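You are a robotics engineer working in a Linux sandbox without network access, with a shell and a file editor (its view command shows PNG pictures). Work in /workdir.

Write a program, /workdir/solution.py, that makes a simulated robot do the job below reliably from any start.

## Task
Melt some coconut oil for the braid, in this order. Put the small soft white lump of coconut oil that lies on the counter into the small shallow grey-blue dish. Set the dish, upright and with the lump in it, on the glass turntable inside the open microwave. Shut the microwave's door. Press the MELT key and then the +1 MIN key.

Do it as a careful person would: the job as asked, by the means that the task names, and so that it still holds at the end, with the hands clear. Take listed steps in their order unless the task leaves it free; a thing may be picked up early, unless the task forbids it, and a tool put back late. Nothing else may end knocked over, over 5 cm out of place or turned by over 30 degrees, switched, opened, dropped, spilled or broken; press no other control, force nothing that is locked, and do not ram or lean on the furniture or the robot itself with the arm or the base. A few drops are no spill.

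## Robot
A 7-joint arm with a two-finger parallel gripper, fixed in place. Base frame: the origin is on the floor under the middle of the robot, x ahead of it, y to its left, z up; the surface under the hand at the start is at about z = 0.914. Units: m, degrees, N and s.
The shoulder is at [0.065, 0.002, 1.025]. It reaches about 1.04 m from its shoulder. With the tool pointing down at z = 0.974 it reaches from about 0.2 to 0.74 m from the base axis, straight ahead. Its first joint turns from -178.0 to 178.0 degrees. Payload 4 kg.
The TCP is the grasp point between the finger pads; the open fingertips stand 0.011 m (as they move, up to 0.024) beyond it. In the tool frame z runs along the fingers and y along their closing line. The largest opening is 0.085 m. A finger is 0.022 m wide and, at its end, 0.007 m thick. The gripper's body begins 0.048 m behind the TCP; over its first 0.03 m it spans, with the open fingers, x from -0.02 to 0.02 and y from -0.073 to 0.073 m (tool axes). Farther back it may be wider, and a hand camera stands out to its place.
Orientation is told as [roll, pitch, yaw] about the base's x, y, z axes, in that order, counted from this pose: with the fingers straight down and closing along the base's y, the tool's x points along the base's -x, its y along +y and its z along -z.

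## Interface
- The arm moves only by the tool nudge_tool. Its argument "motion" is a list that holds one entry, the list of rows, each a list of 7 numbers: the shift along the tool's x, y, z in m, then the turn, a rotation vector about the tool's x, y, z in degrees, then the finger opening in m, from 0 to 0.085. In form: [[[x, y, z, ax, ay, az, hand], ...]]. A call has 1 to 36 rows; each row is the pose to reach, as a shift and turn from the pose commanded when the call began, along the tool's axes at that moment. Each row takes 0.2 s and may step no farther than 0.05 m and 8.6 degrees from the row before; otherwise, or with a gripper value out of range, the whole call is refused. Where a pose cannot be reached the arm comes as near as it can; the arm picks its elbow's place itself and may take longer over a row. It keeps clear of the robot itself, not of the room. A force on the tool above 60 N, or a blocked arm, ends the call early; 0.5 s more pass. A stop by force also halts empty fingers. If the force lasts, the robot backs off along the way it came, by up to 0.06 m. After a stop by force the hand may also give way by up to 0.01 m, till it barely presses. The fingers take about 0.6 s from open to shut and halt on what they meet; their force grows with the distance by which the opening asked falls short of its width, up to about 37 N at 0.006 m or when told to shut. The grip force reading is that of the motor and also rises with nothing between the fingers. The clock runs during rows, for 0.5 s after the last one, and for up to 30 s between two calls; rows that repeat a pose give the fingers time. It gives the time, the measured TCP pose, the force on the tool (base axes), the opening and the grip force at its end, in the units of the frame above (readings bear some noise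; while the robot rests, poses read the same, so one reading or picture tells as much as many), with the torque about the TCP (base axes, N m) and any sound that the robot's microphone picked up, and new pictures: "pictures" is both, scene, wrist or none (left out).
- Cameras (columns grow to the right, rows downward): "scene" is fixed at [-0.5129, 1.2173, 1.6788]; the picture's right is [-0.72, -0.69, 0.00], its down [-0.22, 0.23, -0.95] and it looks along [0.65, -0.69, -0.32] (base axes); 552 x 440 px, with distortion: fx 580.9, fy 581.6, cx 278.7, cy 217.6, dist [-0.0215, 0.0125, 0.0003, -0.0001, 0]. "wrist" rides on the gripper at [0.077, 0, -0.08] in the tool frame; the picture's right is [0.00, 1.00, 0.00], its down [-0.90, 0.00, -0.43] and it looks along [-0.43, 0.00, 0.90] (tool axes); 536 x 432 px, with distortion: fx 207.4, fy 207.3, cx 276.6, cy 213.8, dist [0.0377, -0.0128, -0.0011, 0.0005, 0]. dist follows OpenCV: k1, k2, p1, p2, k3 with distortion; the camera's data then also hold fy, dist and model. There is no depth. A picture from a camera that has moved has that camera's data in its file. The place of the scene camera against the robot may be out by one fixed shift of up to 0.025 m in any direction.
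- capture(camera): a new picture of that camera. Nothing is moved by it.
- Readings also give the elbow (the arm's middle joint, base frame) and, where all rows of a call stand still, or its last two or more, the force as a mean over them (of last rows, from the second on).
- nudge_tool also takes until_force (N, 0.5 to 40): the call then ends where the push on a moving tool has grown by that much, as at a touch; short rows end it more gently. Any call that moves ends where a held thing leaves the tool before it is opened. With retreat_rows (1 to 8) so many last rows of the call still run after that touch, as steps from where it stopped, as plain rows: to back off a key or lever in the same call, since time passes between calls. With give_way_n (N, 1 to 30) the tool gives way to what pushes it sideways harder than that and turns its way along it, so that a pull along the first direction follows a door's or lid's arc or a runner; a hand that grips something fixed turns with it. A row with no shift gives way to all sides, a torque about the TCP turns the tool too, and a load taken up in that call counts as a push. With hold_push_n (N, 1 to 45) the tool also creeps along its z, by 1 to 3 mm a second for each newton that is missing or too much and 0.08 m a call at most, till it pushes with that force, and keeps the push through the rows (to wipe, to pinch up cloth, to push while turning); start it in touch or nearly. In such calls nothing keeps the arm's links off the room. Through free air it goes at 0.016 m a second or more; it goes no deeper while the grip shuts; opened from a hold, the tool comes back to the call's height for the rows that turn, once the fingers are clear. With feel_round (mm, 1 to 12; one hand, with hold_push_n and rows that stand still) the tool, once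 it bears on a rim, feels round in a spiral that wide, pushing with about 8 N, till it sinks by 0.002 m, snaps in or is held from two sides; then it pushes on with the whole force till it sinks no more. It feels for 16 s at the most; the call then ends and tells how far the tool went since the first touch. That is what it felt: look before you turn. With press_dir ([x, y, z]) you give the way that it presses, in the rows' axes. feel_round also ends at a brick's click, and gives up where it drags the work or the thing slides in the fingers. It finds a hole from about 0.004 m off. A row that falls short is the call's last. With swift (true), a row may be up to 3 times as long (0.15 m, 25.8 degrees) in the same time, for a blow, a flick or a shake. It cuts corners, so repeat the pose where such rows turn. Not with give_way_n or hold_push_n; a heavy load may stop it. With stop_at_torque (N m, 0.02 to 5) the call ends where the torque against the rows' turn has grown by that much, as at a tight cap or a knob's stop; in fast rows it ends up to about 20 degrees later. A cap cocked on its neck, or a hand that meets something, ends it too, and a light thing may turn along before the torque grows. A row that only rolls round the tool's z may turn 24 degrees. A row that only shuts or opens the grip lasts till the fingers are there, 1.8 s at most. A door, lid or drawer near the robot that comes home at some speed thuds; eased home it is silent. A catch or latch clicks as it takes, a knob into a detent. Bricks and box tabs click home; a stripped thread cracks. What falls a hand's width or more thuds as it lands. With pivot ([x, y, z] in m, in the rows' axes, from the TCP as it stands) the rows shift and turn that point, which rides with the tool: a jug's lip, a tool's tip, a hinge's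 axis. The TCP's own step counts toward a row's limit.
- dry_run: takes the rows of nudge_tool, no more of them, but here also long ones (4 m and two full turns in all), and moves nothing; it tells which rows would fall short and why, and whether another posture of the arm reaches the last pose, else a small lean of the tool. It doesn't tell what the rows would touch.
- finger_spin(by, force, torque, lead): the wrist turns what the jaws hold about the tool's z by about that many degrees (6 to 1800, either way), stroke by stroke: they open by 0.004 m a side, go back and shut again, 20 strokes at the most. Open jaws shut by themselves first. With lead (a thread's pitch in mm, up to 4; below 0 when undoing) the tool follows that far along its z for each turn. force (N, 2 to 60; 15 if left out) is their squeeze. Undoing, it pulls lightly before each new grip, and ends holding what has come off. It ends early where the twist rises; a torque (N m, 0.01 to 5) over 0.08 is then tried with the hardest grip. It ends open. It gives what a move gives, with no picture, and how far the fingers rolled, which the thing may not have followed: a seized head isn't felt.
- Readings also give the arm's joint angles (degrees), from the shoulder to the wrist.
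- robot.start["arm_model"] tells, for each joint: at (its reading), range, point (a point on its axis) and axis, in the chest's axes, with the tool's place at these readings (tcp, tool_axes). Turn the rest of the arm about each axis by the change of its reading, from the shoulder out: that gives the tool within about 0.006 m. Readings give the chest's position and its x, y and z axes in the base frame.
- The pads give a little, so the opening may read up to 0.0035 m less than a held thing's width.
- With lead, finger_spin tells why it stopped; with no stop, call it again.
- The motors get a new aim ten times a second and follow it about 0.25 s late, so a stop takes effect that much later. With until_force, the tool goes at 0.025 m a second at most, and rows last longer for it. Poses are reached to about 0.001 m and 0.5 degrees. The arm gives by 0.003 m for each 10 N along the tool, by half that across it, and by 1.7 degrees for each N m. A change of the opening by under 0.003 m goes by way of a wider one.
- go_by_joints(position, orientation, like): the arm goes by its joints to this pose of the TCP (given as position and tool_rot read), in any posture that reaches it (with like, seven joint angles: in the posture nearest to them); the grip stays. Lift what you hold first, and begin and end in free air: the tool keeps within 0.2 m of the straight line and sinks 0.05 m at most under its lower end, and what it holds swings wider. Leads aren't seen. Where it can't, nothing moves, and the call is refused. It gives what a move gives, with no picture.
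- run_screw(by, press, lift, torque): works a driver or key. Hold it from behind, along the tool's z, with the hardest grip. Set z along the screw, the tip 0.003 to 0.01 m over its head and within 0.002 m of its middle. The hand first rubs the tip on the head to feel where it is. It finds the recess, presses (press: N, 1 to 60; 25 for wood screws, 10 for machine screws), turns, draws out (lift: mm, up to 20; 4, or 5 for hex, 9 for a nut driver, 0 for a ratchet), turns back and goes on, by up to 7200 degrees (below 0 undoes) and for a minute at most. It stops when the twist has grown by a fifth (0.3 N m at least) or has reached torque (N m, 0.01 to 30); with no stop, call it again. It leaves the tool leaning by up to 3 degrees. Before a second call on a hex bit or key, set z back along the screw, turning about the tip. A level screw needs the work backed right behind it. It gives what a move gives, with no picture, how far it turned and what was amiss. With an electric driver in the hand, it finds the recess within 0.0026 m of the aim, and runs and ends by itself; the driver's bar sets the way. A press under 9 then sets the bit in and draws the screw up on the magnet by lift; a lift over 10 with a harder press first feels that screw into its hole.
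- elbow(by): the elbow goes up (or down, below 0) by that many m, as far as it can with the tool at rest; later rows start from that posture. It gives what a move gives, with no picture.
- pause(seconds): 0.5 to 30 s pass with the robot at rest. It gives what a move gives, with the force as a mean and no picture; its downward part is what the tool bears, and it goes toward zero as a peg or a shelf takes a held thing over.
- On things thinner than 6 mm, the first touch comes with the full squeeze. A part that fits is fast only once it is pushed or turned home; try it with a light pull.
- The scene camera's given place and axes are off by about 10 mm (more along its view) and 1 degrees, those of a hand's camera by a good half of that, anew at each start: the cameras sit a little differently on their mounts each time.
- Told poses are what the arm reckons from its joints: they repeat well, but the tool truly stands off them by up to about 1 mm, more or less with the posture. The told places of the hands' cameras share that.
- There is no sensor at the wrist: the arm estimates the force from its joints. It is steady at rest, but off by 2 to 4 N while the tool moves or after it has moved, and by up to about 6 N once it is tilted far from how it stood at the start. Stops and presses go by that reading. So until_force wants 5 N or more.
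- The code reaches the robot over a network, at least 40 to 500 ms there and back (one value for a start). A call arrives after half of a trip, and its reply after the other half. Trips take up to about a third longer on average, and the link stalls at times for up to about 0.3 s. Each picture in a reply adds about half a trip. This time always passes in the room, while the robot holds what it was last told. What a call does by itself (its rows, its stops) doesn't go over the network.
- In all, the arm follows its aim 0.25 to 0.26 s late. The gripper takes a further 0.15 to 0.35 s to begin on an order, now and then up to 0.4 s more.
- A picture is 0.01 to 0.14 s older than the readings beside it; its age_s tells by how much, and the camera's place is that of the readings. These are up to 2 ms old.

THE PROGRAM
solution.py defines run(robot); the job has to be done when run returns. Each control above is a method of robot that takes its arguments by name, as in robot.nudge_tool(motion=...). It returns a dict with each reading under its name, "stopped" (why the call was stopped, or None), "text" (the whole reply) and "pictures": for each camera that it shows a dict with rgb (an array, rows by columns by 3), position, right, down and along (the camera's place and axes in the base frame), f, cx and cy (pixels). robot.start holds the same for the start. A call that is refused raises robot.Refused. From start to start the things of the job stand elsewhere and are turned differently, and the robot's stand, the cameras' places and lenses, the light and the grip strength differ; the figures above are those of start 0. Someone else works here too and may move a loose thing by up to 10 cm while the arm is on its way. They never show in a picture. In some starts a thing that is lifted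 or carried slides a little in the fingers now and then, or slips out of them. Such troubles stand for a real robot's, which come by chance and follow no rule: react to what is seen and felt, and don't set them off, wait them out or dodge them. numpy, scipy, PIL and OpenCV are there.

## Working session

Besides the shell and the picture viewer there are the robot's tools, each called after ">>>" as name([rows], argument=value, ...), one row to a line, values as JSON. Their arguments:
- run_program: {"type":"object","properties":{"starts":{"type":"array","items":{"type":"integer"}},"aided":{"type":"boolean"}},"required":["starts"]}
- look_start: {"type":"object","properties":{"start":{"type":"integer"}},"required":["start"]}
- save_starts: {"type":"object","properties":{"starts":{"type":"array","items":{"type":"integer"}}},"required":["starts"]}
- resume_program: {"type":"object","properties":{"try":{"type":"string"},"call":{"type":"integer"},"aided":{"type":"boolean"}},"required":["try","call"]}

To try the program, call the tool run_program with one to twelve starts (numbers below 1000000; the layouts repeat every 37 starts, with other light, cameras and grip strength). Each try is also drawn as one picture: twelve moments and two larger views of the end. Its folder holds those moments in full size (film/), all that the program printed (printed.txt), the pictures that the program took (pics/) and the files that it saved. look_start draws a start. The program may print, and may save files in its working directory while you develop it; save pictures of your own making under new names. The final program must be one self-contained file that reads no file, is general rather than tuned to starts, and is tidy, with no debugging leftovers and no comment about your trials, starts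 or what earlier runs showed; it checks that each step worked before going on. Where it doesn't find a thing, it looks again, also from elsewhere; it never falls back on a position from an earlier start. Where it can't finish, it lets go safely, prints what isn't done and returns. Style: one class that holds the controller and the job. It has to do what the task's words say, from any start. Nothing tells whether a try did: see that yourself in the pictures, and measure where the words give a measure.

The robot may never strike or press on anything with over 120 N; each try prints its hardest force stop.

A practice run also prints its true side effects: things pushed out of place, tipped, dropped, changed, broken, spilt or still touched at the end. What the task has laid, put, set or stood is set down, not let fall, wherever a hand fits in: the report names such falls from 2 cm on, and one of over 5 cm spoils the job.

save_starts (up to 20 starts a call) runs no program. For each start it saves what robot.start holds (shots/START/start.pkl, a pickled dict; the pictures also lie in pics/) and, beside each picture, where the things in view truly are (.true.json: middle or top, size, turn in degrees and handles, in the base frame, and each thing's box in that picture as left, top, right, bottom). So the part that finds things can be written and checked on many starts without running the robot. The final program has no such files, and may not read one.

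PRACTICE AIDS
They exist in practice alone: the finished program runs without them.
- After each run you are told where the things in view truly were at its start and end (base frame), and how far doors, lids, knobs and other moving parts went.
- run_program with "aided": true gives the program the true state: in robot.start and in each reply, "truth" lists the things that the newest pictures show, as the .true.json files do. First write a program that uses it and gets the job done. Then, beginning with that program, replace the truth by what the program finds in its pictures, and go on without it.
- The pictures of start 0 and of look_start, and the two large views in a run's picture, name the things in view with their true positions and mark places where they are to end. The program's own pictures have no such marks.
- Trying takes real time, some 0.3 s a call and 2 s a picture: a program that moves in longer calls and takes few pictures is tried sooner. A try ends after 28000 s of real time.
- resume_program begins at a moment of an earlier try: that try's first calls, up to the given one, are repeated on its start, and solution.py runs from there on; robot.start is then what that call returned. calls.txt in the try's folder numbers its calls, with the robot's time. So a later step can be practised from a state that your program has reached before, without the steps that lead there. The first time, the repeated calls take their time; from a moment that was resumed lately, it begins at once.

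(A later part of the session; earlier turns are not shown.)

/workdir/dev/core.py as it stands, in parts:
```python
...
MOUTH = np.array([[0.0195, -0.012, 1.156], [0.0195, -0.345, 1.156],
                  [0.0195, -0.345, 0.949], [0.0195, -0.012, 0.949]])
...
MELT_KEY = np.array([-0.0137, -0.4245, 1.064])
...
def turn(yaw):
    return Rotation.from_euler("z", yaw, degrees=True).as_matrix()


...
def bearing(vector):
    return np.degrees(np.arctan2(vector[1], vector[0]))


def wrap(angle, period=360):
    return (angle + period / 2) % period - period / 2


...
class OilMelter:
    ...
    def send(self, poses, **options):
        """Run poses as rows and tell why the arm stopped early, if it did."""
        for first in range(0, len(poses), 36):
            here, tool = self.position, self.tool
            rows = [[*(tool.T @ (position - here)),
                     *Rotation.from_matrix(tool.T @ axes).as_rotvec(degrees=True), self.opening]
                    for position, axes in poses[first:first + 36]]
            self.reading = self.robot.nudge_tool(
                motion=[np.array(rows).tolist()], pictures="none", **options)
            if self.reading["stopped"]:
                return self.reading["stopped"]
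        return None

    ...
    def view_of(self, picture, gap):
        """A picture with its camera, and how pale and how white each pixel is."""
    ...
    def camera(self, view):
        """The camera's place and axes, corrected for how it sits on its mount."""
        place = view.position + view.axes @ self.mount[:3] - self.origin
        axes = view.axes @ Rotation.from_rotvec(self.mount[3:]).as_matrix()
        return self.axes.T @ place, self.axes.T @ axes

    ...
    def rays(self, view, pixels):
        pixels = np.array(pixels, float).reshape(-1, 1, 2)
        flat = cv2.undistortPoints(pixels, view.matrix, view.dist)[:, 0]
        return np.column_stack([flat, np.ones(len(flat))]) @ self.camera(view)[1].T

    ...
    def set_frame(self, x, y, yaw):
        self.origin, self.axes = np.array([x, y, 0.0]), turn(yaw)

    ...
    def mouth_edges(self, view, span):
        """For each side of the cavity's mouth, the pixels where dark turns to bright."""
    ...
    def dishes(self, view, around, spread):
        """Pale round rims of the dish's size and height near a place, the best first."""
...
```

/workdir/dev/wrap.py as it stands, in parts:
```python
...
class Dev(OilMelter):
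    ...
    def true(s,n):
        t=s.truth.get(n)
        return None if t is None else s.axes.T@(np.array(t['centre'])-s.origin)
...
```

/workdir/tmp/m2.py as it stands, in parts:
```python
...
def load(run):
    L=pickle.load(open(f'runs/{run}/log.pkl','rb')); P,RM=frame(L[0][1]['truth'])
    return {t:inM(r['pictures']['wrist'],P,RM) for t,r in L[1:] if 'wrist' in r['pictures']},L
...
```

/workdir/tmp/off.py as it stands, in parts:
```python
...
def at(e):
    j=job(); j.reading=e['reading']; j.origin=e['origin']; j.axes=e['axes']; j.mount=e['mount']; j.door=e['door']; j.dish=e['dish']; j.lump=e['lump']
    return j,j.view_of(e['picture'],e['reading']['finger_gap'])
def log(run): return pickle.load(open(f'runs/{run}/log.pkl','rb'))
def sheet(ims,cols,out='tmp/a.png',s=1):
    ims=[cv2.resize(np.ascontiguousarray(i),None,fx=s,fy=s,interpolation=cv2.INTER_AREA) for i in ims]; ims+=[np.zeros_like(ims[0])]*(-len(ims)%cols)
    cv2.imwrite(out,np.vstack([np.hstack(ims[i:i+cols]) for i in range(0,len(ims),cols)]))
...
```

>>> run_program(starts=[206,202], aided=true)

```text
start 206: the program ran to its end; ended at 249 s after 100 calls; force stops 0; side effects: none; picture: runs/023_start206/film.png
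truly, at the start (base frame, m): coconut oil lump middle [0.5, -0.05, 0.922]; melting dish middle [0.454, -0.2, 0.929], turned 180.0 degrees; plate glass top [0.648, -0.775, 0.96], turned -180.0 degrees; microwave door middle [0.795, -0.436, 1.055], turned to 80.0 degrees (shut 0.0, open 100.0); melt key middle [0.403, -0.598, 1.064], slid to -0.0 (shut 0.0, open 0.002); one minute key middle [0.403, -0.598, 1.05], slid to -0.0 (shut 0.0, open 0.002); mug middle [0.685, -0.115, 0.961], turned -30.0 degrees; oil dish middle [0.684, 0.06, 0.937], turned 180.0 degrees; coconut oil lid middle [0.674, 0.2, 0.991], turned -90.0 degrees; coconut oil jar middle [0.674, 0.2, 0.954], turned -90.0 degrees; oil brush middle [0.774, -0.035, 0.918], turned -177.0 degrees
truly, at the end (base frame, m): coconut oil lump middle [0.663, -0.746, 0.976]; melting dish middle [0.655, -0.736, 0.975], turned 174.0 degrees; microwave door middle [0.65, -0.611, 1.055], turned to -0.0 degrees (shut 0.0, open 100.0); melt key middle [0.403, -0.598, 1.064], slid to -0.0 (shut 0.0, open 0.002); one minute key middle [0.403, -0.598, 1.05], slid to -0.0 (shut 0.0, open 0.002); potato key middle [0.424, -0.598, 1.092], slid to -0.0 (shut 0.0, open 0.002); plate key middle [0.424, -0.598, 1.078], slid to -0.0 (shut 0.0, open 0.002); pizza key middle [0.403, -0.598, 1.092], slid to -0.0 (shut 0.0, open 0.002); veg key middle [0.403, -0.598, 1.078], slid to -0.0 (shut 0.0, open 0.002); popcorn key middle [0.445, -0.598, 1.092], slid to -0.0 (shut 0.0, open 0.002); soften key middle [0.424, -0.598, 1.064], slid to -0.0 (shut 0.0, open 0.002); drink key middle [0.445, -0.598, 1.078], slid to -0.0 (shut 0.0, open 0.002); reheat key middle [0.445, -0.598, 1.064], slid to -0.0 (shut 0.0, open 0.002); thirty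 second key middle [0.424, -0.598, 1.05], slid to -0.0 (shut 0.0, open 0.002); ten second key middle [0.445, -0.598, 1.05], slid to -0.0 (shut 0.0, open 0.002); two key middle [0.424, -0.598, 1.03], slid to -0.0 (shut 0.0, open 0.002)
truly, parts that move: microwave door turns from 0 (shut) to 100 (open) degrees: 80 at the start, -0 to 80 on the way, -0 at the end; melt key slides from 0 (shut) to 2 (open) mm: -0 at the start, -0 to 1 on the way, -0 at the end; one minute key slides from 0 (shut) to 2 (open) mm: -0 at the start, -0 to 0.7 on the way, -0 at the end; pizza key slides from 0 (shut) to 2 (open) mm: -0 at the start, -0 to -0 on the way, -0 at the end; potato key slides from 0 (shut) to 2 (open) mm: -0 at the start, -0 to -0 on the way, -0 at the end; veg key slides from 0 (shut) to 2 (open) mm: -0 at the start, -0 to -0 on the way, -0 at the end; popcorn key slides from 0 (shut) to 2 (open) mm: -0 at the start, -0 to -0 on the way, -0 at the end; plate key slides from 0 (shut) to 2 (open) mm: -0 at the start, -0 to -0 on the way, -0 at the end

start 202: the program ran to its end; ended at 160 s after 75 calls; force stops 0; side effects: none; picture: runs/023_start202/film.png
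truly, at the start (base frame, m): coconut oil lump middle [0.389, 0.247, 0.922]; melting dish middle [0.481, 0.058, 0.929], turned 47.0 degrees; plate glass top [1.007, -0.16, 0.96], turned -135.0 degrees; microwave door middle [0.87, 0.184, 1.055], turned to 80.0 degrees (shut 0.0, open 100.0); melt key middle [0.707, -0.209, 1.064], slid to -0.0 (shut 0.0, open 0.002); one minute key middle [0.707, -0.209, 1.05], slid to -0.0 (shut 0.0, open 0.002); pizza key middle [0.707, -0.209, 1.092], slid to -0.0 (shut 0.0, open 0.002); veg key middle [0.707, -0.209, 1.078], slid to -0.0 (shut 0.0, open 0.002); mug middle [0.55, 0.317, 0.961], turned 15.0 degrees; potato key middle [0.722, -0.194, 1.092], slid to -0.0 (shut 0.0, open 0.002); plate key middle [0.722, -0.194, 1.078], slid to -0.0 (shut 0.0, open 0.002); soften key middle [0.722, -0.194, 1.064], slid to -0.0 (shut 0.0, open 0.002); thirty second key middle [0.722, -0.194, 1.05], slid to -0.0 (shut 0.0, open 0.002); popcorn key middle [0.737, -0.179, 1.092], slid to -0.0 (shut 0.0, open 0.002); drink key middle [0.737, -0.179, 1.078], slid to -0.0 (shut 0.0, open 0.002); reheat key middle [0.737, -0.179, 1.064], slid to -0.0 (shut 0.0, open 0.002)
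truly, at the end (base frame, m): coconut oil lump middle [0.984, -0.129, 0.976]; melting dish middle [0.979, -0.132, 0.975], turned 69.0 degrees; microwave door middle [0.892, -0.043, 1.055], turned to -0.0 degrees (shut 0.0, open 100.0); melt key middle [0.707, -0.209, 1.064], slid to -0.0 (shut 0.0, open 0.002); one minute key middle [0.707, -0.209, 1.05], slid to -0.0 (shut 0.0, open 0.002); potato key middle [0.722, -0.194, 1.092], slid to -0.0 (shut 0.0, open 0.002); pizza key middle [0.707, -0.209, 1.092], slid to -0.0 (shut 0.0, open 0.002); plate key middle [0.722, -0.194, 1.078], slid to -0.0 (shut 0.0, open 0.002); veg key middle [0.707, -0.209, 1.078], slid to -0.0 (shut 0.0, open 0.002); popcorn key middle [0.737, -0.179, 1.092], slid to -0.0 (shut 0.0, open 0.002); soften key middle [0.722, -0.194, 1.064], slid to -0.0 (shut 0.0, open 0.002); drink key middle [0.737, -0.179, 1.078], slid to -0.0 (shut 0.0, open 0.002); reheat key middle [0.737, -0.179, 1.064], slid to -0.0 (shut 0.0, open 0.002); thirty second key middle [0.722, -0.194, 1.05], slid to -0.0 (shut 0.0, open 0.002); ten second key middle [0.737, -0.179, 1.05], slid to -0.0 (shut 0.0, open 0.002); two key middle [0.722, -0.194, 1.03], slid to -0.0 (shut 0.0, open 0.002)
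truly, parts that move: microwave door turns from 0 (shut) to 100 (open) degrees: 80 at the start, -0 to 80 on the way, -0 at the end; melt key slides from 0 (shut) to 2 (open) mm: -0 at the start, -0 to 1.2 on the way, -0 at the end; one minute key slides from 0 (shut) to 2 (open) mm: -0 at the start, -0 to 1 on the way, -0 at the end; pizza key slides from 0 (shut) to 2 (open) mm: -0 at the start, -0 to -0 on the way, -0 at the end; veg key slides from 0 (shut) to 2 (open) mm: -0 at the start, -0 to -0 on the way, -0 at the end; potato key slides from 0 (shut) to 2 (open) mm: -0 at the start, -0 to -0 on the way, -0 at the end; plate key slides from 0 (shut) to 2 (open) mm: -0 at the start, -0 to -0 on the way, -0 at the end; soften key slides from 0 (shut) to 2 (open) mm: -0 at the start, -0 to -0 on the way, -0 at the end
```

```bash
cd /workdir && python3 tmp/ev.py 023; grep -n -E "pick_lump|fingers|lumps ->|pale_at|settle|let_go" runs/023_start206/trace.txt | cut -c1-260 | head -50; sed -n 28,100p runs/022_start206/calls.txt | tr '\n' ';' | sed 's/nudge_tool/n/g; s/capture/C/g'
```

```text
202 D80.5 E g24.9/1.5 p1,1 p0,0 F h-15.0 g6.9/24.2 c6.9 c6.9 c6.9 in[0.128-0.1780. k k k
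206 D81.0 E g21.9/0.6 LEFT@68.5 !pick_lump@68.5 E g21.6/1.1 p1,1 p0,0 F h0.0 no_dishes@134.5 !take_dish@134.5 !load_dish@134.5 F h0.0 g7.6/38.4 c7.6 c7.3 c7.3 in[0.142-0.180.9 k k k
29:  48.9 lumps -> [{'place': ([-0.5596, -0.3266,  0.914 ]), 'width': 0.0279, 'length': 0.039, 'heading': 114.5692, 'score': 0.6469}, {'place': ([-0.5596, -0.3263,  0.914 ]), 'width': 0.0258, 'length': 0.0362, 'heading': 113.6428, 'score': 0.595}, {'place': ([
32:  52.8 lumps -> [{'place': ([-0.5547, -0.3244,  0.914 ]), 'width': 0.0261, 'length': 0.0344, 'heading': 114.5325, 'score': 0.643}, {'place': ([-0.5548, -0.3244,  0.914 ]), 'width': 0.027, 'length': 0.0351, 'heading': 114.504, 'score': 0.5288}, {'place': ([-
33:  56.2    pick_lump 9 [-0.5549 -0.3245  0.9806] e0.6 J [-149, -38, -109, 89, -36, 79, 67] el1.35 F [1.5, 1.0, -1.0] g 0.0464 0.2  
34:  56.2 LOOK 9 fill_dish/traced/pick_lump dish [-0.4105 -0.3761  0.929 ] 0 lump [-0.5606 -0.3305  0.922 ]
35:  56.2 lumps -> [{'place': ([-0.5588, -0.3236,  0.914 ]), 'width': 0.0259, 'length': 0.0334, 'heading': 114.8884, 'score': 0.5149}, {'place': ([-0.5591, -0.323 ,  0.914 ]), 'width': 0.027, 'length': 0.0366, 'heading': 114.873, 'score': 0.4732}]  (0.0s)
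36:  60.0    pick_lump 9 [-0.5543 -0.325   0.9449] e0.7 J [-149, -40, -110, 93, -39, 74, 69] el1.34 F [1.9, -0.8, 1.0] g 0.0459 0.1  
37:  62.2    fingers 4 [-0.5544 -0.325   0.9452] e0.3 J [-149, -40, -110, 93, -39, 74, 69] el1.34 F [1.9, -0.5, 1.4] g 0.0243 0.2  
38:  64.3    fingers 4 [-0.5544 -0.325   0.9452] e0.0 J [-149, -40, -110, 93, -39, 74, 69] el1.34 F [2.5, -0.9, 0.7] g 0.0343 0.1  
39:  67.0    fingers 4 [-0.5543 -0.3249  0.9451] e0.2 J [-149, -40, -110, 93, -39, 74, 69] el1.34 F [2.1, -0.2, 0.5] g 0.0219 0.6  
40:  68.5    pick_lump 8 [-0.5542 -0.325   0.9526] e35.4 J [-148, -40, -110, 93, -38, 75, 69] el1.34 F [1.3, -0.2, -0.5] g 0.0219 0.1  stopped in row 3: the held thing left the tool; the commanded pose is 
41:  68.5 pick_lump -> False  (0.1s)
42:  70.7    let_go 6 [-0.5543 -0.3251  0.9451] e0.2 J [-149, -40, -110, 94, -39, 74, 70] el1.34 F [0.4, 0.2, -0.6] g 0.0219 0.4  
43:  72.7    fingers 4 [-0.5542 -0.325   0.9442] e0.9 J [-149, -40, -110, 94, -39, 74, 70] el1.34 F [0.4, 0.6, -1.4] g 0.03 0.1  
51:  82.0 lumps -> [{'place': ([-0.5494, -0.3221,  0.914 ]), 'width': 0.0253, 'length': 0.0356, 'heading': 113.5145, 'score': 0.5739}, {'place': ([-0.5494, -0.3221,  0.914 ]), 'width': 0.026, 'length': 0.0364, 'heading': 113.4128, 'score': 0.5059}, {'place': (
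52:  85.5    pick_lump 9 [-0.5491 -0.3221  0.9798] e0.4 J [-149, -39, -108, 89, -38, 80, 68] el1.35 F [-1.4, 0.3, -0.6] g 0.0451 0.0  
53:  85.5 LOOK 12 fill_dish/traced/pick_lump dish [-0.4105 -0.3761  0.929 ] 0 lump [-0.5546 -0.3285  0.922 ]
54:  85.5 lumps -> [{'place': ([-0.5534, -0.3216,  0.914 ]), 'width': 0.0236, 'length': 0.035, 'heading': 113.9223, 'score': 0.5121}, {'place': ([-0.5537, -0.3205,  0.914 ]), 'width': 0.0251, 'length': 0.0374, 'heading': 113.3227, 'score': 0.4568}]  (0.0s)
55:  89.2    pick_lump 9 [-0.5497 -0.3218  0.9448] e0.4 J [-150, -41, -109, 92, -40, 76, 70] el1.34 F [1.4, -0.4, 0.2] g 0.0451 0.0  
56:  91.3    fingers 4 [-0.5497 -0.3218  0.9451] e0.3 J [-150, -41, -109, 92, -40, 76, 70] el1.34 F [1.6, 0.3, 0.4] g 0.0232 0.2  
57:  93.5    fingers 4 [-0.5497 -0.3218  0.9451] e0.0 J [-150, -41, -109, 92, -40, 76, 70] el1.34 F [1.1, -0.3, -0.3] g 0.0332 0.0  
58:  95.5    fingers 4 [-0.5498 -0.3218  0.9451] e0.1 J [-150, -41, -109, 92, -40, 76, 70] el1.34 F [1.6, -0.5, 0.3] g 0.0216 1.1  
59:  98.0    pick_lump 8 [-0.549  -0.3225  0.9878] e0.7 J [-149, -39, -107, 88, -37, 81, 68] el1.35 F [0.5, -0.1, -1.0] g 0.0216 0.5  
60:  98.0 LOOK 13 fill_dish/traced/pick_lump dish [-0.4105 -0.3761  0.929 ] 0 lump [-0.5496 -0.3274  0.964 ]
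61:  98.0 pale_at_pads -> [1. 1.]  (0.0s)
62:  98.0 pick_lump -> True  (0.1s)
70: 110.5    fingers 4 [-0.4065 -0.3635  0.9541] e0.1 J [-168, -41, -108, 91, -40, 77, 76] el1.34 F [0.4, -1.3, -1.0] g 0.0297 0.2  
74: 115.3 pale_at_pads -> [0. 0.]  (0.0s)
105: 169.4    fingers 4 [-0.4058 -0.4196  0.9491] e1.1 J [-10, 43, -33, 122, -104, -94, 0] el1.34 F [1.9, -0.8, 2.2] g 0.0076 38.4  
114: 183.7    let_go 8 [ 0.1256 -0.2197  0.9942] e1.9 J [-50, 66, -23, 45, -82, -44, 73] el1.20 F [-0.4, 1.5, 2.6] g 0.0073 39.4  
115: 185.8    fingers 4 [ 0.1257 -0.2195  0.9923] e1.9 J [-50, 66, -23, 44, -82, -45, 74] el1.20 F [1.4, 0.0, -1.0] g 0.0205 0.0  
140: 237.7    settle 3 [-0.0501 -0.4243  1.0524] e0.2 J [-54, 30, -20, 98, -90, -51, 67] el1.39 F [-0.8, 0.7, -1.4] g 0.0 28.6  
28 69.5 s n;29 70.0 s C;30 74.3 s n;31 76.5 s n;32 79.1 s n;33 82.5 s n;34 83.0 s C;35 85.8 s n;36 86.3 s C;37 89.2 s n;38 89.7 s C;39 93.0 s n;40 94.5 s n;41 96.7 s n;42 99.2 s n;43 99.7 s C;44 103.9 s n;45 106.0 s n;46 108.5 s n;47 111.9 s n;48 112.4 s C;49 115.2 s n;50 115.7 s C;51 118.7 s n;52 119.1 s C;53 122.3 s n;54 124.5 s n;55 127.0 s n;56 127.5 s C;57 131.7 s n;58 133.8 s n;59 136.4 s n;60 139.8 s n;61 140.2 s C;62 143.0 s n;63 143.5 s C;64 146.6 s n;65 147.0 s C;66 150.2 s n;67 152.4 s n;68 154.5 s n;69 156.5 s n;70 159.0 s n;71 159.5 s C;72 162.8 s n;73 163.2 s C;74 165.4 s n;75 165.8 s C;76 169.3 s n;77 171.5 s n;78 173.4 s n;79 176.2 s n;80 176.7 s C;81 179.9 s n;82 180.3 s C;83 184.9 s n;84 190.1 s go_by_joints;85 195.3 s n;86 195.7 s C;87 200.8 s n;88 204.0 s go_by_joints;89 207.8 s n;90 208.3 s C;91 212.7 s n;92 215.9 s go_by_joints;93 221.0 s n;94 221.4 s C;95 226.6 s n;96 229.8 s go_by_joints;97 233.6 s n;98 234.0 s C;99 238.5 s n;100 241.6 s go_by_joints;
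```

```bash
cd /workdir && python3 tmp/ev.py 019 | cut -c1-90; python3 tmp/ev.py 021 | cut -c1-90; grep -n -E "fit_microwave|dishes ->|take_dish|plan_pinch" runs/023_start206/trace.txt | cut -c1-230; python3 - <<'EOF'
import json,glob
S=set()
for f in glob.glob('shots/*/pics/000_*.true.json'):
    for t in json.load(open(f))['things']:
        if 'lump' in t['name']: S.add(tuple(t['size']))
print(S)
EOF
```

```text
4 D80.0 g24.8/1.5 p1,1 p0,0 h5 g6.4/29.9 c6.4 c6.4 c6.4 in[0.128-0.1780. k k k
5 D80.0 g24.8/2.4 p1,1 p0.4444,0.7778 p0.4444,0.7778 p0.4444,0.7778 h-25 g6.4/40.9 c6.4 c6
8 D80.0 g24.8/0.9 p1,1 p0,0 h20 g6.5/23.4 c6.5 c6.5 c5.6 in[0.12-0.1880.9 k k k
9 D80.5 g24.9/2.1 p1,1 p0,0 h20 g7.3/36.5 c7.3 c7.3 c7.3 in[0.128-0.1780. k k k
11 D79.5 g25.6/0.5 g23.7/0.8 p1,1 p0,0 h0 g6.4/28.2 c6.1 c6.1 c6.1 in[0.128-0.1780. k k k
12 D80.5 g24.8/1.3 p1,1 p0,0 h-15 g6.7/24.0 c2.7 !carry@89.7 !load_dish@95.7 h-15 g6.5/23.
16 D80.0 g24.9/1.6 p1,1 p0.1111,1 p0.1111,1 p0.4444,1 h-25 g6.5/32.1 c6.5 c5.1 !carry@115.
21 D80.0 g24.8/1.8 p1,1 p0,0 h0 g6.8/34.6 c6.4 c6.0 c6.0 in[0.13-0.1760.9 k k k
27 D80.5 g24.9/2.4 p1,1 p0,0 h15 g6.8/27.0 c6.5 c6.5 c6.5 in[0.116-0.190.9 k k k
30 D79.0 g24.7/1.7 p1,1 p0,0 h25 g6.7/37.6 c6.5 c6.5 c6.5 in[0.13-0.1760.9 k k k
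32 D80.5 g25.0/2.1 p1,1 p0,0 h10 g6.6/25.0 c6.6 c6.6 c6.6 in[0.128-0.180.9 k k k
35 D80.0 g24.8/2.2 p1,1 p0,0 h5 g7.6/41.6 c7.6 c7.2 c7.2 in[0.116-0.1880. k k k
106 D80.0 E g25.5/0.8 p1,1 p0,0 F h10 g6.7/20.2 c6.3 c6.3 c6.3 in[0.128-0.180.9 k k k
114 D80.0 E g24.8/1.5 p1,1 p1,1 F F h-25.0 g6.9/20.7 c6.4 c6.4 c6.4 in[0.132-0.180.9 k k k
115 D80.0 E g25.0/1.4 p1,1 p0,0 F h5 g7.0/24.7 c7.0 c7.0 c6.7 in[0.13-0.1780.9 k k k
118 D80.0 E g25.6/0.6 g22.4/3.6 p1,1 p0,0 F h25.0 g7.0/33.8 c7.0 c7.0 c7.0 in[0.126-0.1780
119 D80.0 E g24.8/1.9 p1,1 p0,0 F h25.0 g7.1/28.8 c7.1 c7.1 c6.5 in[0.114-0.1880. k k k
120 D80.0 E g25.7/1.2 p1,1 p0,0 F h20.0 g6.8/43.5 c6.5 c6.5 c6.5 in[0.13-0.1780.9 k k k
122 D80.5 E g25.5/0.9 p1,1 p0,0 F h0 g5.9/42.6 c5.5 c5.5 c5.5 in[0.13-0.1780.9 k k k
123 D80.5 E g25.6/1.1 p1,1 p0,0 F h-15.0 g6.7/22.4 c6.5 c6.5 c6.5 in[0.13-0.180.96 k k k
9:  19.2 fit_microwave -> True mount [-0.0011  1.2762  2.0431 -0.6493  0.2339 -0.1455] err [ 1.1853 -5.1266  0.    ] yaw -0.02 (0.0s)
12:  25.0 fit_microwave -> True mount [-15.497   -6.8172   8.9247  -0.477    0.0077  -0.2916] err [-4.4265 15.6745  0.    ] yaw 0.17 (0.1s)
15:  28.9 fit_microwave -> True mount [ -1.8023 -12.6793  10.5869  -0.7347   0.334    0.0198] err [8.7663 5.5566 0.    ] yaw -0.30 (0.1s)
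18:  34.8 fit_microwave -> True mount [-0.1048 -6.7696  3.0542 -0.8501 -0.1205 -0.274 ] err [0.3504 2.0259 0.    ] yaw -0.15 (0.2s)
22:  39.9 dishes -> [{'place': ([-0.408 , -0.3729,  0.914 ]), 'radius': 0.0434, 'share': 1.0}]  (0.1s)
25:  44.3 dishes -> [{'place': ([-0.403 , -0.3722,  0.914 ]), 'radius': 0.042, 'share': 1.0}]  (0.0s)
47:  78.6 dishes -> [{'place': ([-0.4026, -0.3723,  0.914 ]), 'radius': 0.042, 'share': 1.0}]  (0.0s)
65: 101.8 dishes -> [{'place': ([-0.4067, -0.3691,  0.914 ]), 'radius': 0.0424, 'share': 0.6806}]  (0.0s)
68: 104.6 dishes -> [{'place': ([-0.4068, -0.3687,  0.914 ]), 'radius': 0.0421, 'share': 0.6667}]  (0.0s)
78: 118.9 dishes -> [{'place': ([-0.4019, -0.3715,  0.914 ]), 'radius': 0.042, 'share': 1.0}]  (0.0s)
83: 129.3 plan_pinch -> 0.0  (0.0s)
84: 134.5    take_dish 18 [-0.4681 -0.414   0.9986] e1.9 J [-3, 38, -36, 116, -113, -100, 6] el1.36 F [-0.8, 1.9, -1.5] g 0.0205 0.0  
85: 134.5 LOOK 18 load_dish/traced/take_dish dish [-0.4095 -0.3751  0.929 ] 0 lump [-0.4065 -0.3661  0.93  ]
86: 134.5 dishes -> []  (0.0s)
87: 134.5 take_dish -> None  (0.1s)
93: 147.1 dishes -> [{'place': ([-0.4026, -0.3701,  0.914 ]), 'radius': 0.0425, 'share': 1.0}]  (0.0s)
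98: 155.2 plan_pinch -> 0.0  (0.0s)
99: 160.4    take_dish 18 [-0.471  -0.4088  0.997 ] e2.8 J [-4, 39, -37, 115, -113, -102, 6] el1.35 F [1.2, 1.2, -0.9] g 0.0205 0.0  
100: 160.4 LOOK 20 load_dish/traced/take_dish dish [-0.4095 -0.3751  0.929 ] 0 lump [-0.4065 -0.3661  0.93  ]
101: 160.4 dishes -> [{'place': ([-0.3992, -0.3785,  0.914 ]), 'radius': 0.0453, 'share': 0.7083}]  (0.0s)
102: 163.5    take_dish 7 [-0.4161 -0.4192  0.9781] e0.6 J [-10, 39, -35, 121, -106, -96, 4] el1.36 F [-0.1, 0.8, -0.5] g 0.0205 0.1  
103: 163.5 LOOK 21 load_dish/traced/take_dish dish [-0.4095 -0.3751  0.929 ] 0 lump [-0.4065 -0.3661  0.93  ]
107: 169.4 take_dish -> 0.0  (0.2s)Traceback (most recent call last):
  File "<stdin>", line 5, in <module>
KeyError: 'size'
```

```bash
cd /workdir && cat > tmp/cal.py <<'EOF'
from off import *
import sys
L=log(sys.argv[1])
E=[e for e in L if 'find_microwave' in e['who']][-4:]
nxt=[e for e in L if 'find_microwave' not in e['who']][0]
j,_=at(nxt)
views=[j.view_of(e['picture'],e['reading']['finger_gap']) for e in E]
d=[t for e in L for t in e['truth'] if t['name']=='microwave door'][0]
P=np.array(d['pivot']); yaw=wrap(round((bearing(np.array(d['centre'])-P)-190.3)/45)*45)
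print('true',P,yaw,'est',j.origin,bearing(j.axes[:,0]),j.mount*[1e3,1e3,1e3,57.3,57.3,57.3])
ims=[]
for v,e in zip(views,E):
    im=cv2.resize(np.ascontiguousarray(e['picture']['rgb'][...,::-1]),None,fx=2,fy=2,interpolation=cv2.INTER_CUBIC)
    out=[]
    for view,a,b,px in j.mouth_edges(v,3):
        place,axes=j.camera(view); n=np.cross(a-place,b-place); n*=view.matrix[0,0]/np.linalg.norm((n@axes)[:2])
        r=j.rays(view,px)@n; out.append(f'{len(px)}:{r[:4].mean():.2f},{np.median(r):.2f},{r[-4:].mean():.2f}')
        for p in px: cv2.circle(im,tuple((p*2+.5).astype(int)),2,(0,0,255),-1)
    print(out); ims.append(im[100:700,200:872])
sheet(ims,2)
EOF
python3 tmp/cal.py 023_start206
```

```text
true [ 0.827 -0.61   0.   ] -90.0 est [ 0.829  -0.6115  0.    ] -90.15135942241966 [-0.1048 -6.7696  3.0542 -0.8501 -0.1205 -0.274 ]
['24:-1.11,-1.44,-1.73', '24:-0.66,-0.56,-0.40', '24:0.43,0.09,-0.17', '24:-0.64,-0.50,-0.35']
['24:0.29,-0.08,-0.47', '24:-1.00,-0.89,-0.86', '24:-1.05,-1.40,-1.74', '24:-1.50,-1.37,-1.15']
['24:-0.82,-0.84,-0.82', '20:0.35,-0.39,-0.91', '24:-1.34,-1.03,-0.92', '24:-0.79,-0.32,0.16']
['24:-0.60,-0.61,-0.56', '24:-0.40,-0.81,-0.90', '24:-2.00,-0.80,-0.30', '24:-0.48,-0.79,-1.19']
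```

View /workdir/tmp/a.png

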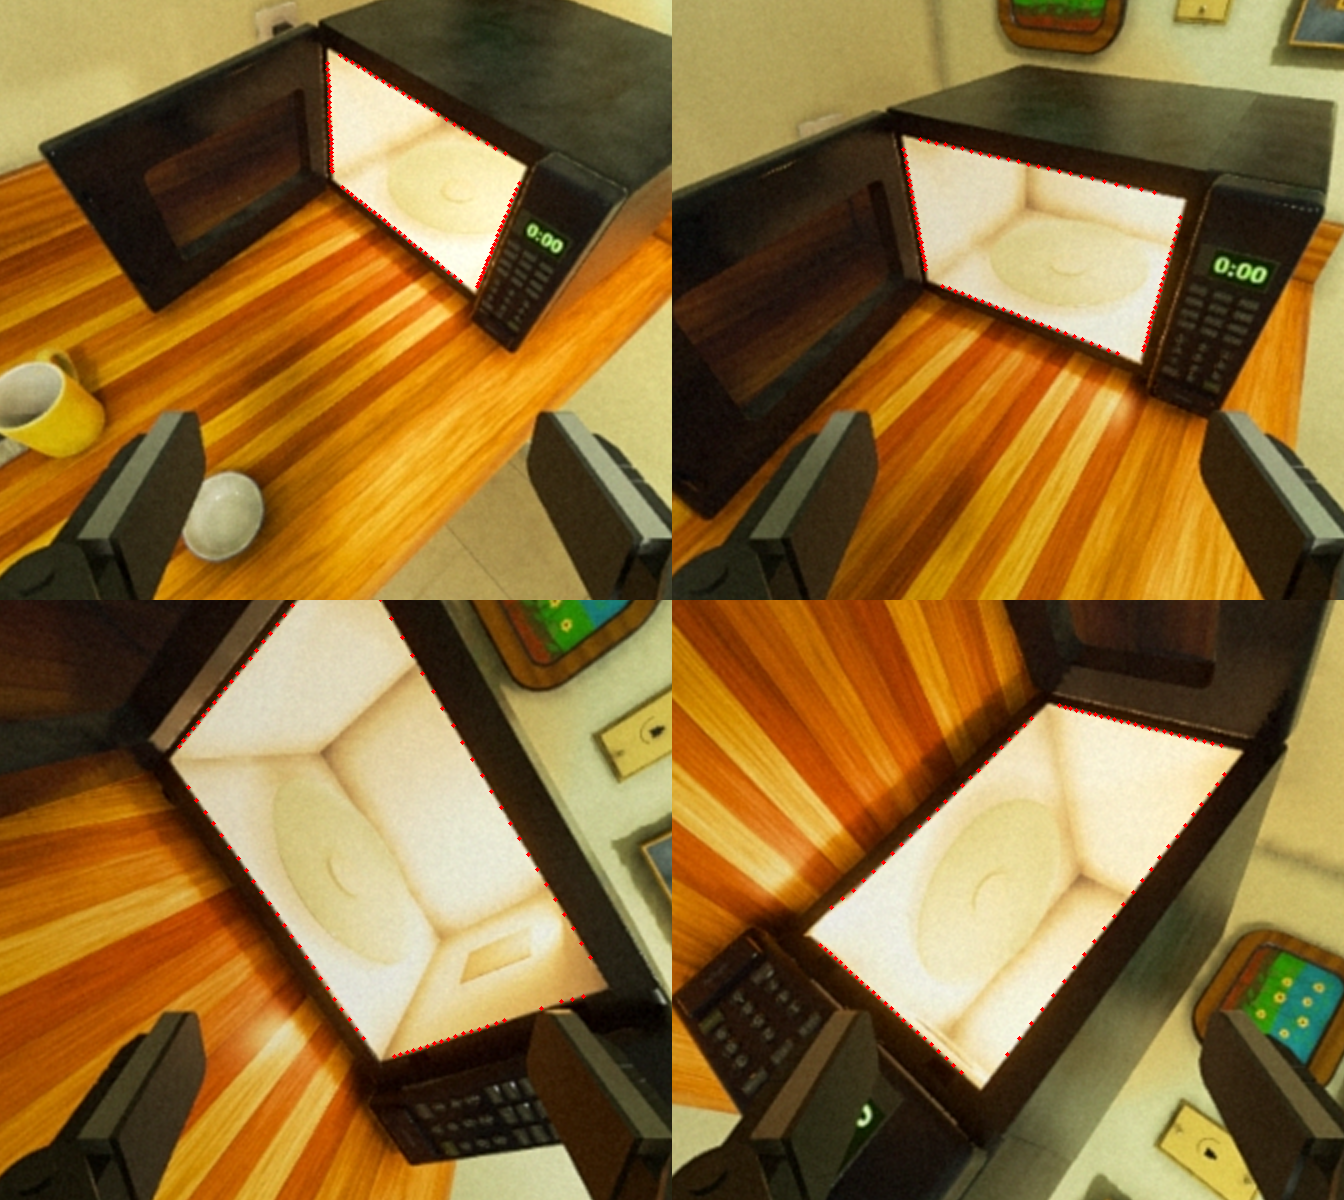

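```bash
cd /workdir && cat > tmp/cal2.py <<'EOF'
from off import *
import sys,glob
def load(run):
    L=log(run)
    E=[e for e in L if 'find_microwave' in e['who']][-4:]
    nxt=[e for e in L if 'find_microwave' not in e['who']][0]
    j,_=at(nxt)
    views=[j.view_of(e['picture'],e['reading']['finger_gap']) for e in E]
    d=[t for e in L for t in e['truth'] if t['name']=='microwave door'][0]
    P=np.array(d['pivot']); yaw=wrap(round((bearing(np.array(d['centre'])-P)-190.3)/45)*45)
    return L,E,j,views,P,yaw
def res(j,edges,bias):
    out=[]
    for view,a,b,px in edges:
        place,axes=j.camera(view); n=np.cross(a-place,b-place); n*=view.matrix[0,0]/np.linalg.norm((n@axes)[:2])
        out.append(j.rays(view,px)@n-bias)
    return np.concatenate(out)
S=np.array([1e3,1e3,1e3,57.3,57.3,57.3])
if __name__=='__main__':
  for run in sys.argv[1:]:
    L,E,j,views,P,yaw=load(run)
    ed=[j.mouth_edges(v,3) for v in views]; al=sum(ed,[])
    r=res(j,al,0); print(run,'rms',r.std().round(2),'bias',r.mean().round(2),j.mount*S)
    j.set_frame(P[0],P[1],yaw); m0=j.mount.copy()
    for e,x,v in zip(E,ed,views):
        def f(p): j.mount=p; return res(j,x,r.mean())
        q=least_squares(f,m0,x_scale='jac'); p=e['picture']
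        print('   free pose',q.x*S,'rms',q.fun.std().round(2),'age',p.get('age_s'),'f',p['f'],p['fy'],p['cx'],p['cy'],p['dist'])
EOF
python3 tmp/cal2.py 023_start206 023_start202 021_start106; grep -n -E "find_microwave|unfold" runs/023_start206/trace.txt | cut -c1-200
```

```text
023_start206 rms 0.51 bias -0.74 [-0.1048 -6.7696  3.0542 -0.8501 -0.1205 -0.274 ]
   free pose [-7.4822 -1.3922 -3.874  -0.8801  0.3588 -0.0197] rms 0.09 age 0.035 f 207.4 207.3 276.6 213.8 [ 0.0377 -0.0128 -0.0011  0.0005  0.    ]
   free pose [-5.9827 -2.3587  0.7474 -0.351   0.6196 -0.017 ] rms 0.08 age 0.051 f 207.4 207.3 276.6 213.8 [ 0.0377 -0.0128 -0.0011  0.0005  0.    ]
   free pose [-2.2704  2.9995  2.4761  0.3035  0.4513 -0.4211] rms 0.13 age 0.053 f 207.4 207.3 276.6 213.8 [ 0.0377 -0.0128 -0.0011  0.0005  0.    ]
   free pose [-3.3203  2.9772  5.8096  0.4196  0.1031 -0.4022] rms 0.18 age 0.032 f 207.4 207.3 276.6 213.8 [ 0.0377 -0.0128 -0.0011  0.0005  0.    ]
023_start202 rms 0.21 bias -0.23 [-4.7638 -3.257  -2.6554 -0.0018  0.0492  0.293 ]
   free pose [-5.5685 -5.366  -3.7341 -0.151   0.2191  0.3572] rms 0.07 age 0.042 f 207.4 207.3 276.6 213.8 [ 0.0377 -0.0128 -0.0011  0.0005  0.    ]
   free pose [-3.9514 -3.521  -1.1686  0.111  -0.0587  0.1598] rms 0.06 age 0.048 f 207.4 207.3 276.6 213.8 [ 0.0377 -0.0128 -0.0011  0.0005  0.    ]
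   free pose [-2.5856 -0.3662 -0.9036  0.5397 -0.1159  0.0101] rms 0.1 age 0.042 f 207.4 207.3 276.6 213.8 [ 0.0377 -0.0128 -0.0011  0.0005  0.    ]
   free pose [-3.5836 -1.2325 -0.0662  0.2332 -0.0303  0.1347] rms 0.13 age 0.032 f 207.4 207.3 276.6 213.8 [ 0.0377 -0.0128 -0.0011  0.0005  0.    ]
021_start106 rms 0.18 bias 0.06 [-5.9441 -1.5024 13.2272  0.178   0.1996 -0.2876]
   free pose [-5.7194 -4.4882 12.1106 -0.1184  0.094  -0.1226] rms 0.06 age 0.048 f 207.4 207.3 276.6 213.8 [ 0.0377 -0.0128 -0.0011  0.0005  0.    ]
   free pose [-3.3754 -3.6547 14.6773 -0.0956 -0.0785 -0.251 ] rms 0.08 age 0.02 f 207.4 207.3 276.6 213.8 [ 0.0377 -0.0128 -0.0011  0.0005  0.    ]
   free pose [-4.5588  0.3199 13.0984  0.3634  0.017  -0.4247] rms 0.11 age 0.028 f 207.4 207.3 276.6 213.8 [ 0.0377 -0.0128 -0.0011  0.0005  0.    ]
   free pose [-6.3194 -1.2391 13.3368  0.2334  0.2251 -0.3564] rms 0.15 age 0.033 f 207.4 207.3 276.6 213.8 [ 0.0377 -0.0128 -0.0011  0.0005  0.    ]
1:   3.1    unfold 8 [0.4194 0.     1.2499] e0.6 J [20, 9, 27, 59, -5, 112, -176] el1.44 F [-0.2, 0.0, -1.8] g 0.0853 0.0  
3:  15.1    find_microwave 5 [0.4194 0.0001 1.3204] e0.7 J [0, -30, 0, 104, 1, 46, 0] el1.39 F [-0.5, 0.5, -2.2] g 0.0853 0.0  
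4:  15.1 LOOK 0 run/prepare/find_microwave dish [ 0.454 -0.2    0.929] 0 lump [ 0.5   -0.05   0.922]
6:  19.2    find_microwave 12 [ 0.3231 -0.27    1.3199] e1.4 J [-21, -30, 14, 103, 13, 46, -6] el1.39 F [0.7, 1.5, -2.0] g 0.0853 0.1  
7:  19.2 LOOK 1 run/prepare/find_microwave dish [ 0.454 -0.2    0.929] 0 lump [ 0.5   -0.05   0.922]
10:  25.0    find_microwave 9 [-0.3128 -0.3729  1.2229] e0.8 J [11, -7, 19, 122, 92, 50, -110] el1.44 F [-0.7, 1.2, -1.2] g 0.0853 0.1  
11:  25.0 LOOK 2 run/prepare/find_microwave dish [-0.4112 -0.368   0.929 ] 0 lump [-0.5612 -0.3221  0.922 ]
13:  28.9    find_microwave 11 [-0.2032 -0.2309  1.1289] e1.6 J [1, 32, 23, 90, 80, 46, -65] el1.38 F [-0.8, -0.1, -1.2] g 0.0853 0.1  
14:  28.9 LOOK 3 run/prepare/find_microwave dish [-0.4055 -0.3875  0.929 ] 0 lump [-0.5553 -0.3411  0.922 ]
16:  34.8    find_microwave 16 [-0.1444 -0.3283  1.2254] e1.6 J [-83, 19, -49, 78, 24, 38, 92] el1.42 F [0.9, 1.5, -1.2] g 0.0853 0.1  
17:  34.8 LOOK 4 run/prepare/find_microwave dish [-0.419  -0.3807  0.929 ] 0 lump [-0.5692 -0.3355  0.922 ]
```

```bash
cd /workdir && cat > tmp/cal3.py <<'EOF'
from cal2 import *
runs=[r[5:] for p in ('019','021','023') for r in sorted(glob.glob(f'runs/{p}_*'))]
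for run in runs:
    L,E,j,views,P,yaw=load(run)
    al=sum([j.mouth_edges(v,3) for v in views],[])
    r0=res(j,al,0); K=views[0].matrix.copy(); D=views[0].dist.copy()
    def f(p):
        j.set_frame(*p[:3]); j.mount=p[3:9]
        for v in views:
            v.matrix=K.copy(); v.matrix[0,0]*=1+p[10]; v.matrix[1,1]*=1+p[10]; v.matrix[:2,2]+=p[11:13]; v.dist=D+[p[13],0,0,0,0]
        return np.r_[res(j,al,p[9]),p[10]/.1,p[11:13]/20,p[13]/.1]
    p0=np.r_[j.origin[:2],bearing(j.axes[:,0]),j.mount,0,0,0,0,0]
    q=least_squares(f,p0,x_scale='jac',loss='soft_l1',f_scale=.5); p=q.x; f(p)
    err=1000*turn(-yaw)@(j.origin+j.axes@MELT_KEY-P-turn(yaw)@MELT_KEY)
    print(run,'rms %.2f->%.2f'%(r0.std(),q.fun[:-4].std()),'bias %.2f df %.2f%% c'%(p[9],100*p[10]),p[11:13].round(1),'k1 %.4f'%p[13],(p[3:9]*S).round(1),'err',err[:2].round(1), views[0].matrix[0,0].round(1), K[0,0])
EOF
python3 tmp/cal3.py
```

```text
019_start11 rms 0.24->0.19 bias 0.50 df 1.80% c [-1.9  3.2] k1 -0.0064 [ -2.2   0.6 -11.8  -0.9  -0.5  -0.1] err [-0.3 -1.6] 211.1 207.4
019_start12 rms 0.17->0.16 bias -0.18 df -0.18% c [ 0.9 -1. ] k1 0.0016 [ 7.9  0.7  6.6 -0.1  0.2 -0.1] err [-1.4  1. ] 207.0 207.4
019_start16 rms 0.18->0.18 bias -0.09 df -0.24% c [ 1.  -0.9] k1 0.0003 [ 0.2  3.6  7.9  0.2  0.3 -0.3] err [0.3 0.7] 206.9 207.4
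019_start21 rms 0.14->0.13 bias -0.13 df 0.23% c [-0.1 -0.8] k1 0.0017 [-1.6  3.5 -1.2  0.5  0.1 -0.3] err [0.6 0.7] 207.9 207.4
019_start27 rms 0.14->0.13 bias -0.13 df 0.28% c [ 0.1 -0.7] k1 0.0018 [-2.8 -3.4 -4.8  0.8 -0.3  0. ] err [ 1.4 -0.2] 208.0 207.4
019_start30 rms 0.52->0.32 bias 0.98 df 3.23% c [-6.1  4.3] k1 -0.0158 [ -7.9  -1.4 -14.6  -1.   -1.5   0.1] err [-1.3  1.3] 214.1 207.4
019_start32 rms 0.17->0.16 bias 0.04 df 0.53% c [-0.4 -0. ] k1 -0.0005 [  0.9  -1.5 -12.    0.5  -0.3  -0.4] err [ 0.6 -0.1] 208.5 207.4
019_start35 rms 0.12->0.12 bias -0.02 df -0.05% c [-0.4 -0.9] k1 0.0039 [-3.2 -3.7 -4.1  0.1 -0.2  0.2] err [2.5 0.4] 207.3 207.4
019_start4 rms 0.20->0.18 bias -0.16 df -0.10% c [ 1.8 -0.6] k1 -0.0069 [-3.  -5.6 -2.9 -0.   0.2 -0.2] err [0.1 0.4] 207.2 207.4
019_start5 rms 0.15->0.15 bias -0.04 df 0.09% c [-0.5 -0.9] k1 0.0034 [-8.3 -5.  10.4  0.   0.1  0.2] err [-0.6  0.4] 207.6 207.4
019_start8 rms 0.16->0.15 bias -0.23 df -0.32% c [0.9 0.3] k1 -0.0071 [ 3.4 -3.3 -6.7 -0.1 -0.1 -0.4] err [-2.6 -0.7] 206.7 207.4
019_start9 rms 0.16->0.16 bias -0.05 df 0.37% c [-0.6  0.1] k1 -0.0027 [-3.  -5.2  1.3  0.1 -0.2 -0.4] err [0.  1.3] 208.2 207.4
021_start106 rms 0.18->0.18 bias 0.05 df 0.01% c [ 0.1 -0.7] k1 0.0022 [-6.  -1.4 13.3  0.4  0.2 -0.3] err [1.  0.1] 207.4 207.4
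021_start114 rms 0.19->0.18 bias 0.01 df 0.29% c [ 0.9 -0.1] k1 -0.0019 [ 3.4 -0.7  2.2 -0.1  0.4 -0. ] err [-0.6  0.1] 208.0 207.4
021_start115 rms 0.23->0.20 bias -0.25 df -0.25% c [ 2.6 -0.3] k1 -0.0089 [ 4.5 -2.2  8.6  0.8 -0.   0.1] err [ 0.2 -0.4] 206.9 207.4
021_start118 rms 0.21->0.21 bias 0.04 df 0.55% c [0.1 0.6] k1 -0.0043 [ 6.  -0.4 -9.4  0.1 -0.2  0.5] err [ 0.2 -0.3] 208.5 207.4
021_start119 rms 0.20->0.18 bias -0.00 df 0.94% c [-0.4 -1.4] k1 0.0095 [-1.1 -3.2  6.6  0.6  0.  -0.6] err [2.9 0.4] 209.4 207.4
021_start120 rms 0.18->0.18 bias -0.15 df -0.07% c [ 0.4 -0.7] k1 0.0024 [ 1.8 -2.  -4.  -0.5 -0.2 -0.8] err [0.3 0.8] 207.2 207.4
021_start122 rms 0.20->0.19 bias 0.10 df 0.23% c [0.2 2.3] k1 -0.0153 [ 0.2 -1.9 -0.  -0.3  0.1  0.3] err [-1.3 -0.2] 207.9 207.4
021_start123 rms 0.19->0.18 bias -0.38 df 0.23% c [0.8 0.8] k1 -0.0120 [ 2.5 -0.3 -8.  -0.1  0.5 -0.3] err [0.4 0.1] 207.9 207.4
023_start202 rms 0.21->0.21 bias -0.38 df -0.65% c [ 0.1 -0.9] k1 0.0007 [-4.4 -4.  -1.   0.1  0.   0.3] err [-1.9 -0.4] 206.1 207.4
023_start206 rms 0.51->0.38 bias 0.21 df 3.52% c [-4.   4.2] k1 -0.0172 [-1.7 -4.  -3.5 -1.3 -0.8 -0.3] err [0.7 2.3] 214.7 207.4
```

```bash
cd /workdir && cat > tmp/cal4.py <<'EOF'
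from cal2 import *
runs=[r[5:] for p in ('019','021','023') for r in sorted(glob.glob(f'runs/{p}_*'))]
for run in runs:
    L,E,j,views,P,yaw=load(run)
    c=j.camera(views[0])[0]; ratio=(MOUTH[1,1]-c[1])/(MOUTH[1,0]-c[0])
    out=f'{run} cam {c.round(2)} ratio {ratio:.2f}'
    for drop in (0,1):
        al=sum([j.mouth_edges(v,3) for v in views],[])
        if drop: al=[e for e in al if not (e[0] is views[0] and e[1][1]==e[2][1]==MOUTH[1,1])]
        def f(p):
            j.set_frame(*p[:3]); j.mount=p[3:9]
            return np.r_[res(j,al,p[9]),p[3:6]/.005,p[6:9]/.01,p[9]/.5]
        p0=np.r_[j.origin[:2],bearing(j.axes[:,0]),j.mount,0]
        q=least_squares(f,p0,x_scale='jac',loss='soft_l1',f_scale=.7); p=q.x; f(p)
        err=1000*turn(-yaw)@(j.origin+j.axes@MELT_KEY-P-turn(yaw)@MELT_KEY)
        # dish error in the first close look
        e=[e for e in L if e['who'].endswith('confirm')][0]; v=j.view_of(e['picture'],e['reading']['finger_gap']); t=true(j,e,'melting dish')
        d=j.dishes(v,t-[0,0,.015],.03)
        out+=f' | rms {q.fun[:-7].std():.2f} key {err[:2].round(1)} dish {(1000*(d[0].place-t))[:2].round(1) if d else None}'
    print(out)
EOF
python3 tmp/cal4.py
```

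```text
019_start11 cam [-0.19 -0.5   1.43] ratio 0.76 | rms 0.24 key [-0.8 -1.6] dish [-0.9 -1.9] | rms 0.24 key [-0.4 -1.7] dish [-0.8 -1.9]
019_start12 cam [-0.38 -0.51  1.42] ratio 0.41 | rms 0.17 key [-1.3  0.9] dish [-1.1  0.7] | rms 0.18 key [-1.3  0.9] dish [-1.   0.6]
019_start16 cam [-0.28 -0.5   1.42] ratio 0.51 | rms 0.18 key [0.2 0.7] dish [-0.1 -0.6] | rms 0.18 key [-0.3  0.8] dish [-0.2 -0.5]
019_start21 cam [-0.36 -0.53  1.43] ratio 0.48 | rms 0.14 key [0.4 0.6] dish [-0.5 -0.2] | rms 0.14 key [0.1 0.6] dish [-0.6 -0.1]
019_start27 cam [-0.41 -0.57  1.43] ratio 0.53 | rms 0.14 key [ 1.4 -0.4] dish [ 1. -1.] | rms 0.14 key [ 1.  -0.3] dish [ 0.9 -0.9]
019_start30 cam [-0.24 -0.65  1.43] ratio 1.19 | rms 0.52 key [-2.7  0.8] dish [-1.5  0.4] | rms 0.16 key [0.1 0.2] dish [-0.7 -0. ]
019_start32 cam [-0.29 -0.51  1.44] ratio 0.53 | rms 0.17 key [ 0.4 -0.2] dish [1.2 0.9] | rms 0.17 key [ 0.4 -0.2] dish [1.2 0.9]
019_start35 cam [-0.49 -0.5   1.43] ratio 0.30 | rms 0.12 key [2.3 0.3] dish [-0.9 -0.9] | rms 0.13 key [2.2 0.3] dish [-1.  -0.9]
019_start4 cam [-0.26 -0.52  1.43] ratio 0.64 | rms 0.20 key [0.5 0.3] dish [ 0.5 -0.3] | rms 0.20 key [-0.1  0.4] dish [ 0.5 -0.2]
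019_start5 cam [-0.28 -0.49  1.42] ratio 0.48 | rms 0.15 key [-1.   0.3] dish [-1.6  0.1] | rms 0.16 key [-1.1  0.3] dish [-1.6  0.2]
019_start8 cam [-0.36 -0.63  1.43] ratio 0.75 | rms 0.16 key [-2.3 -0.8] dish [-0.9 -1.4] | rms 0.16 key [-2.3 -0.7] dish [-0.9 -1.4]
019_start9 cam [-0.28 -0.5   1.43] ratio 0.50 | rms 0.16 key [-0.3  1.1] dish [-1.3 -0.1] | rms 0.16 key [-0.2  1.1] dish [-1.3 -0.1]
021_start106 cam [-0.28 -0.49  1.42] ratio 0.48 | rms 0.18 key [0.8 0. ] dish [ 0.4 -1.1] | rms 0.18 key [0.6 0.1] dish [ 0.4 -1. ]
021_start114 cam [-0.28 -0.5   1.42] ratio 0.52 | rms 0.19 key [-0.4  0. ] dish [-0.3 -1. ] | rms 0.20 key [-0.5  0.1] dish [-0.3 -0.9]
021_start115 cam [-0.25 -0.53  1.42] ratio 0.66 | rms 0.23 key [ 0.9 -0.5] dish [ 1.7 -1.5] | rms 0.21 key [-0.1 -0.3] dish [ 1.6 -1.3]
021_start118 cam [-0.21 -0.49  1.43] ratio 0.61 | rms 0.21 key [ 0.3 -0.5] dish [-0.5 -1.3] | rms 0.20 key [-0.3 -0.3] dish [-0.6 -1.2]
021_start119 cam [-0.36 -0.62  1.42] ratio 0.73 | rms 0.20 key [2.3 0.2] dish [1.2 0. ] | rms 0.20 key [2.  0.2] dish [1.2 0.1]
021_start120 cam [-0.29 -0.5   1.43] ratio 0.52 | rms 0.18 key [0.3 0.7] dish [-1.  -1.2] | rms 0.18 key [-0.3  0.9] dish [-1.1 -1.1]
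021_start122 cam [-0.18 -0.5   1.43] ratio 0.76 | rms 0.20 key [-1.2 -0.2] dish [-0.1 -1. ] | rms 0.20 key [-1.4 -0.1] dish [-0.1 -1. ]
021_start123 cam [-0.39 -0.51  1.43] ratio 0.40 | rms 0.19 key [ 0.5 -0. ] dish [ 0.9 -1. ] | rms 0.18 key [-0.2  0.1] dish [ 0.8 -0.8]
023_start202 cam [-0.39 -0.5   1.43] ratio 0.38 | rms 0.21 key [-2.1 -0.5] dish [-1.2  1.5] | rms 0.19 key [-1.1 -0.7] dish [-1.1  1.3]
023_start206 cam [-0.35 -0.52  1.43] ratio 0.48 | rms 0.51 key [0.2 2. ] dish [7.4 3.9] | rms 0.52 key [0.9 1.9] dish [7.6 3.8]
```

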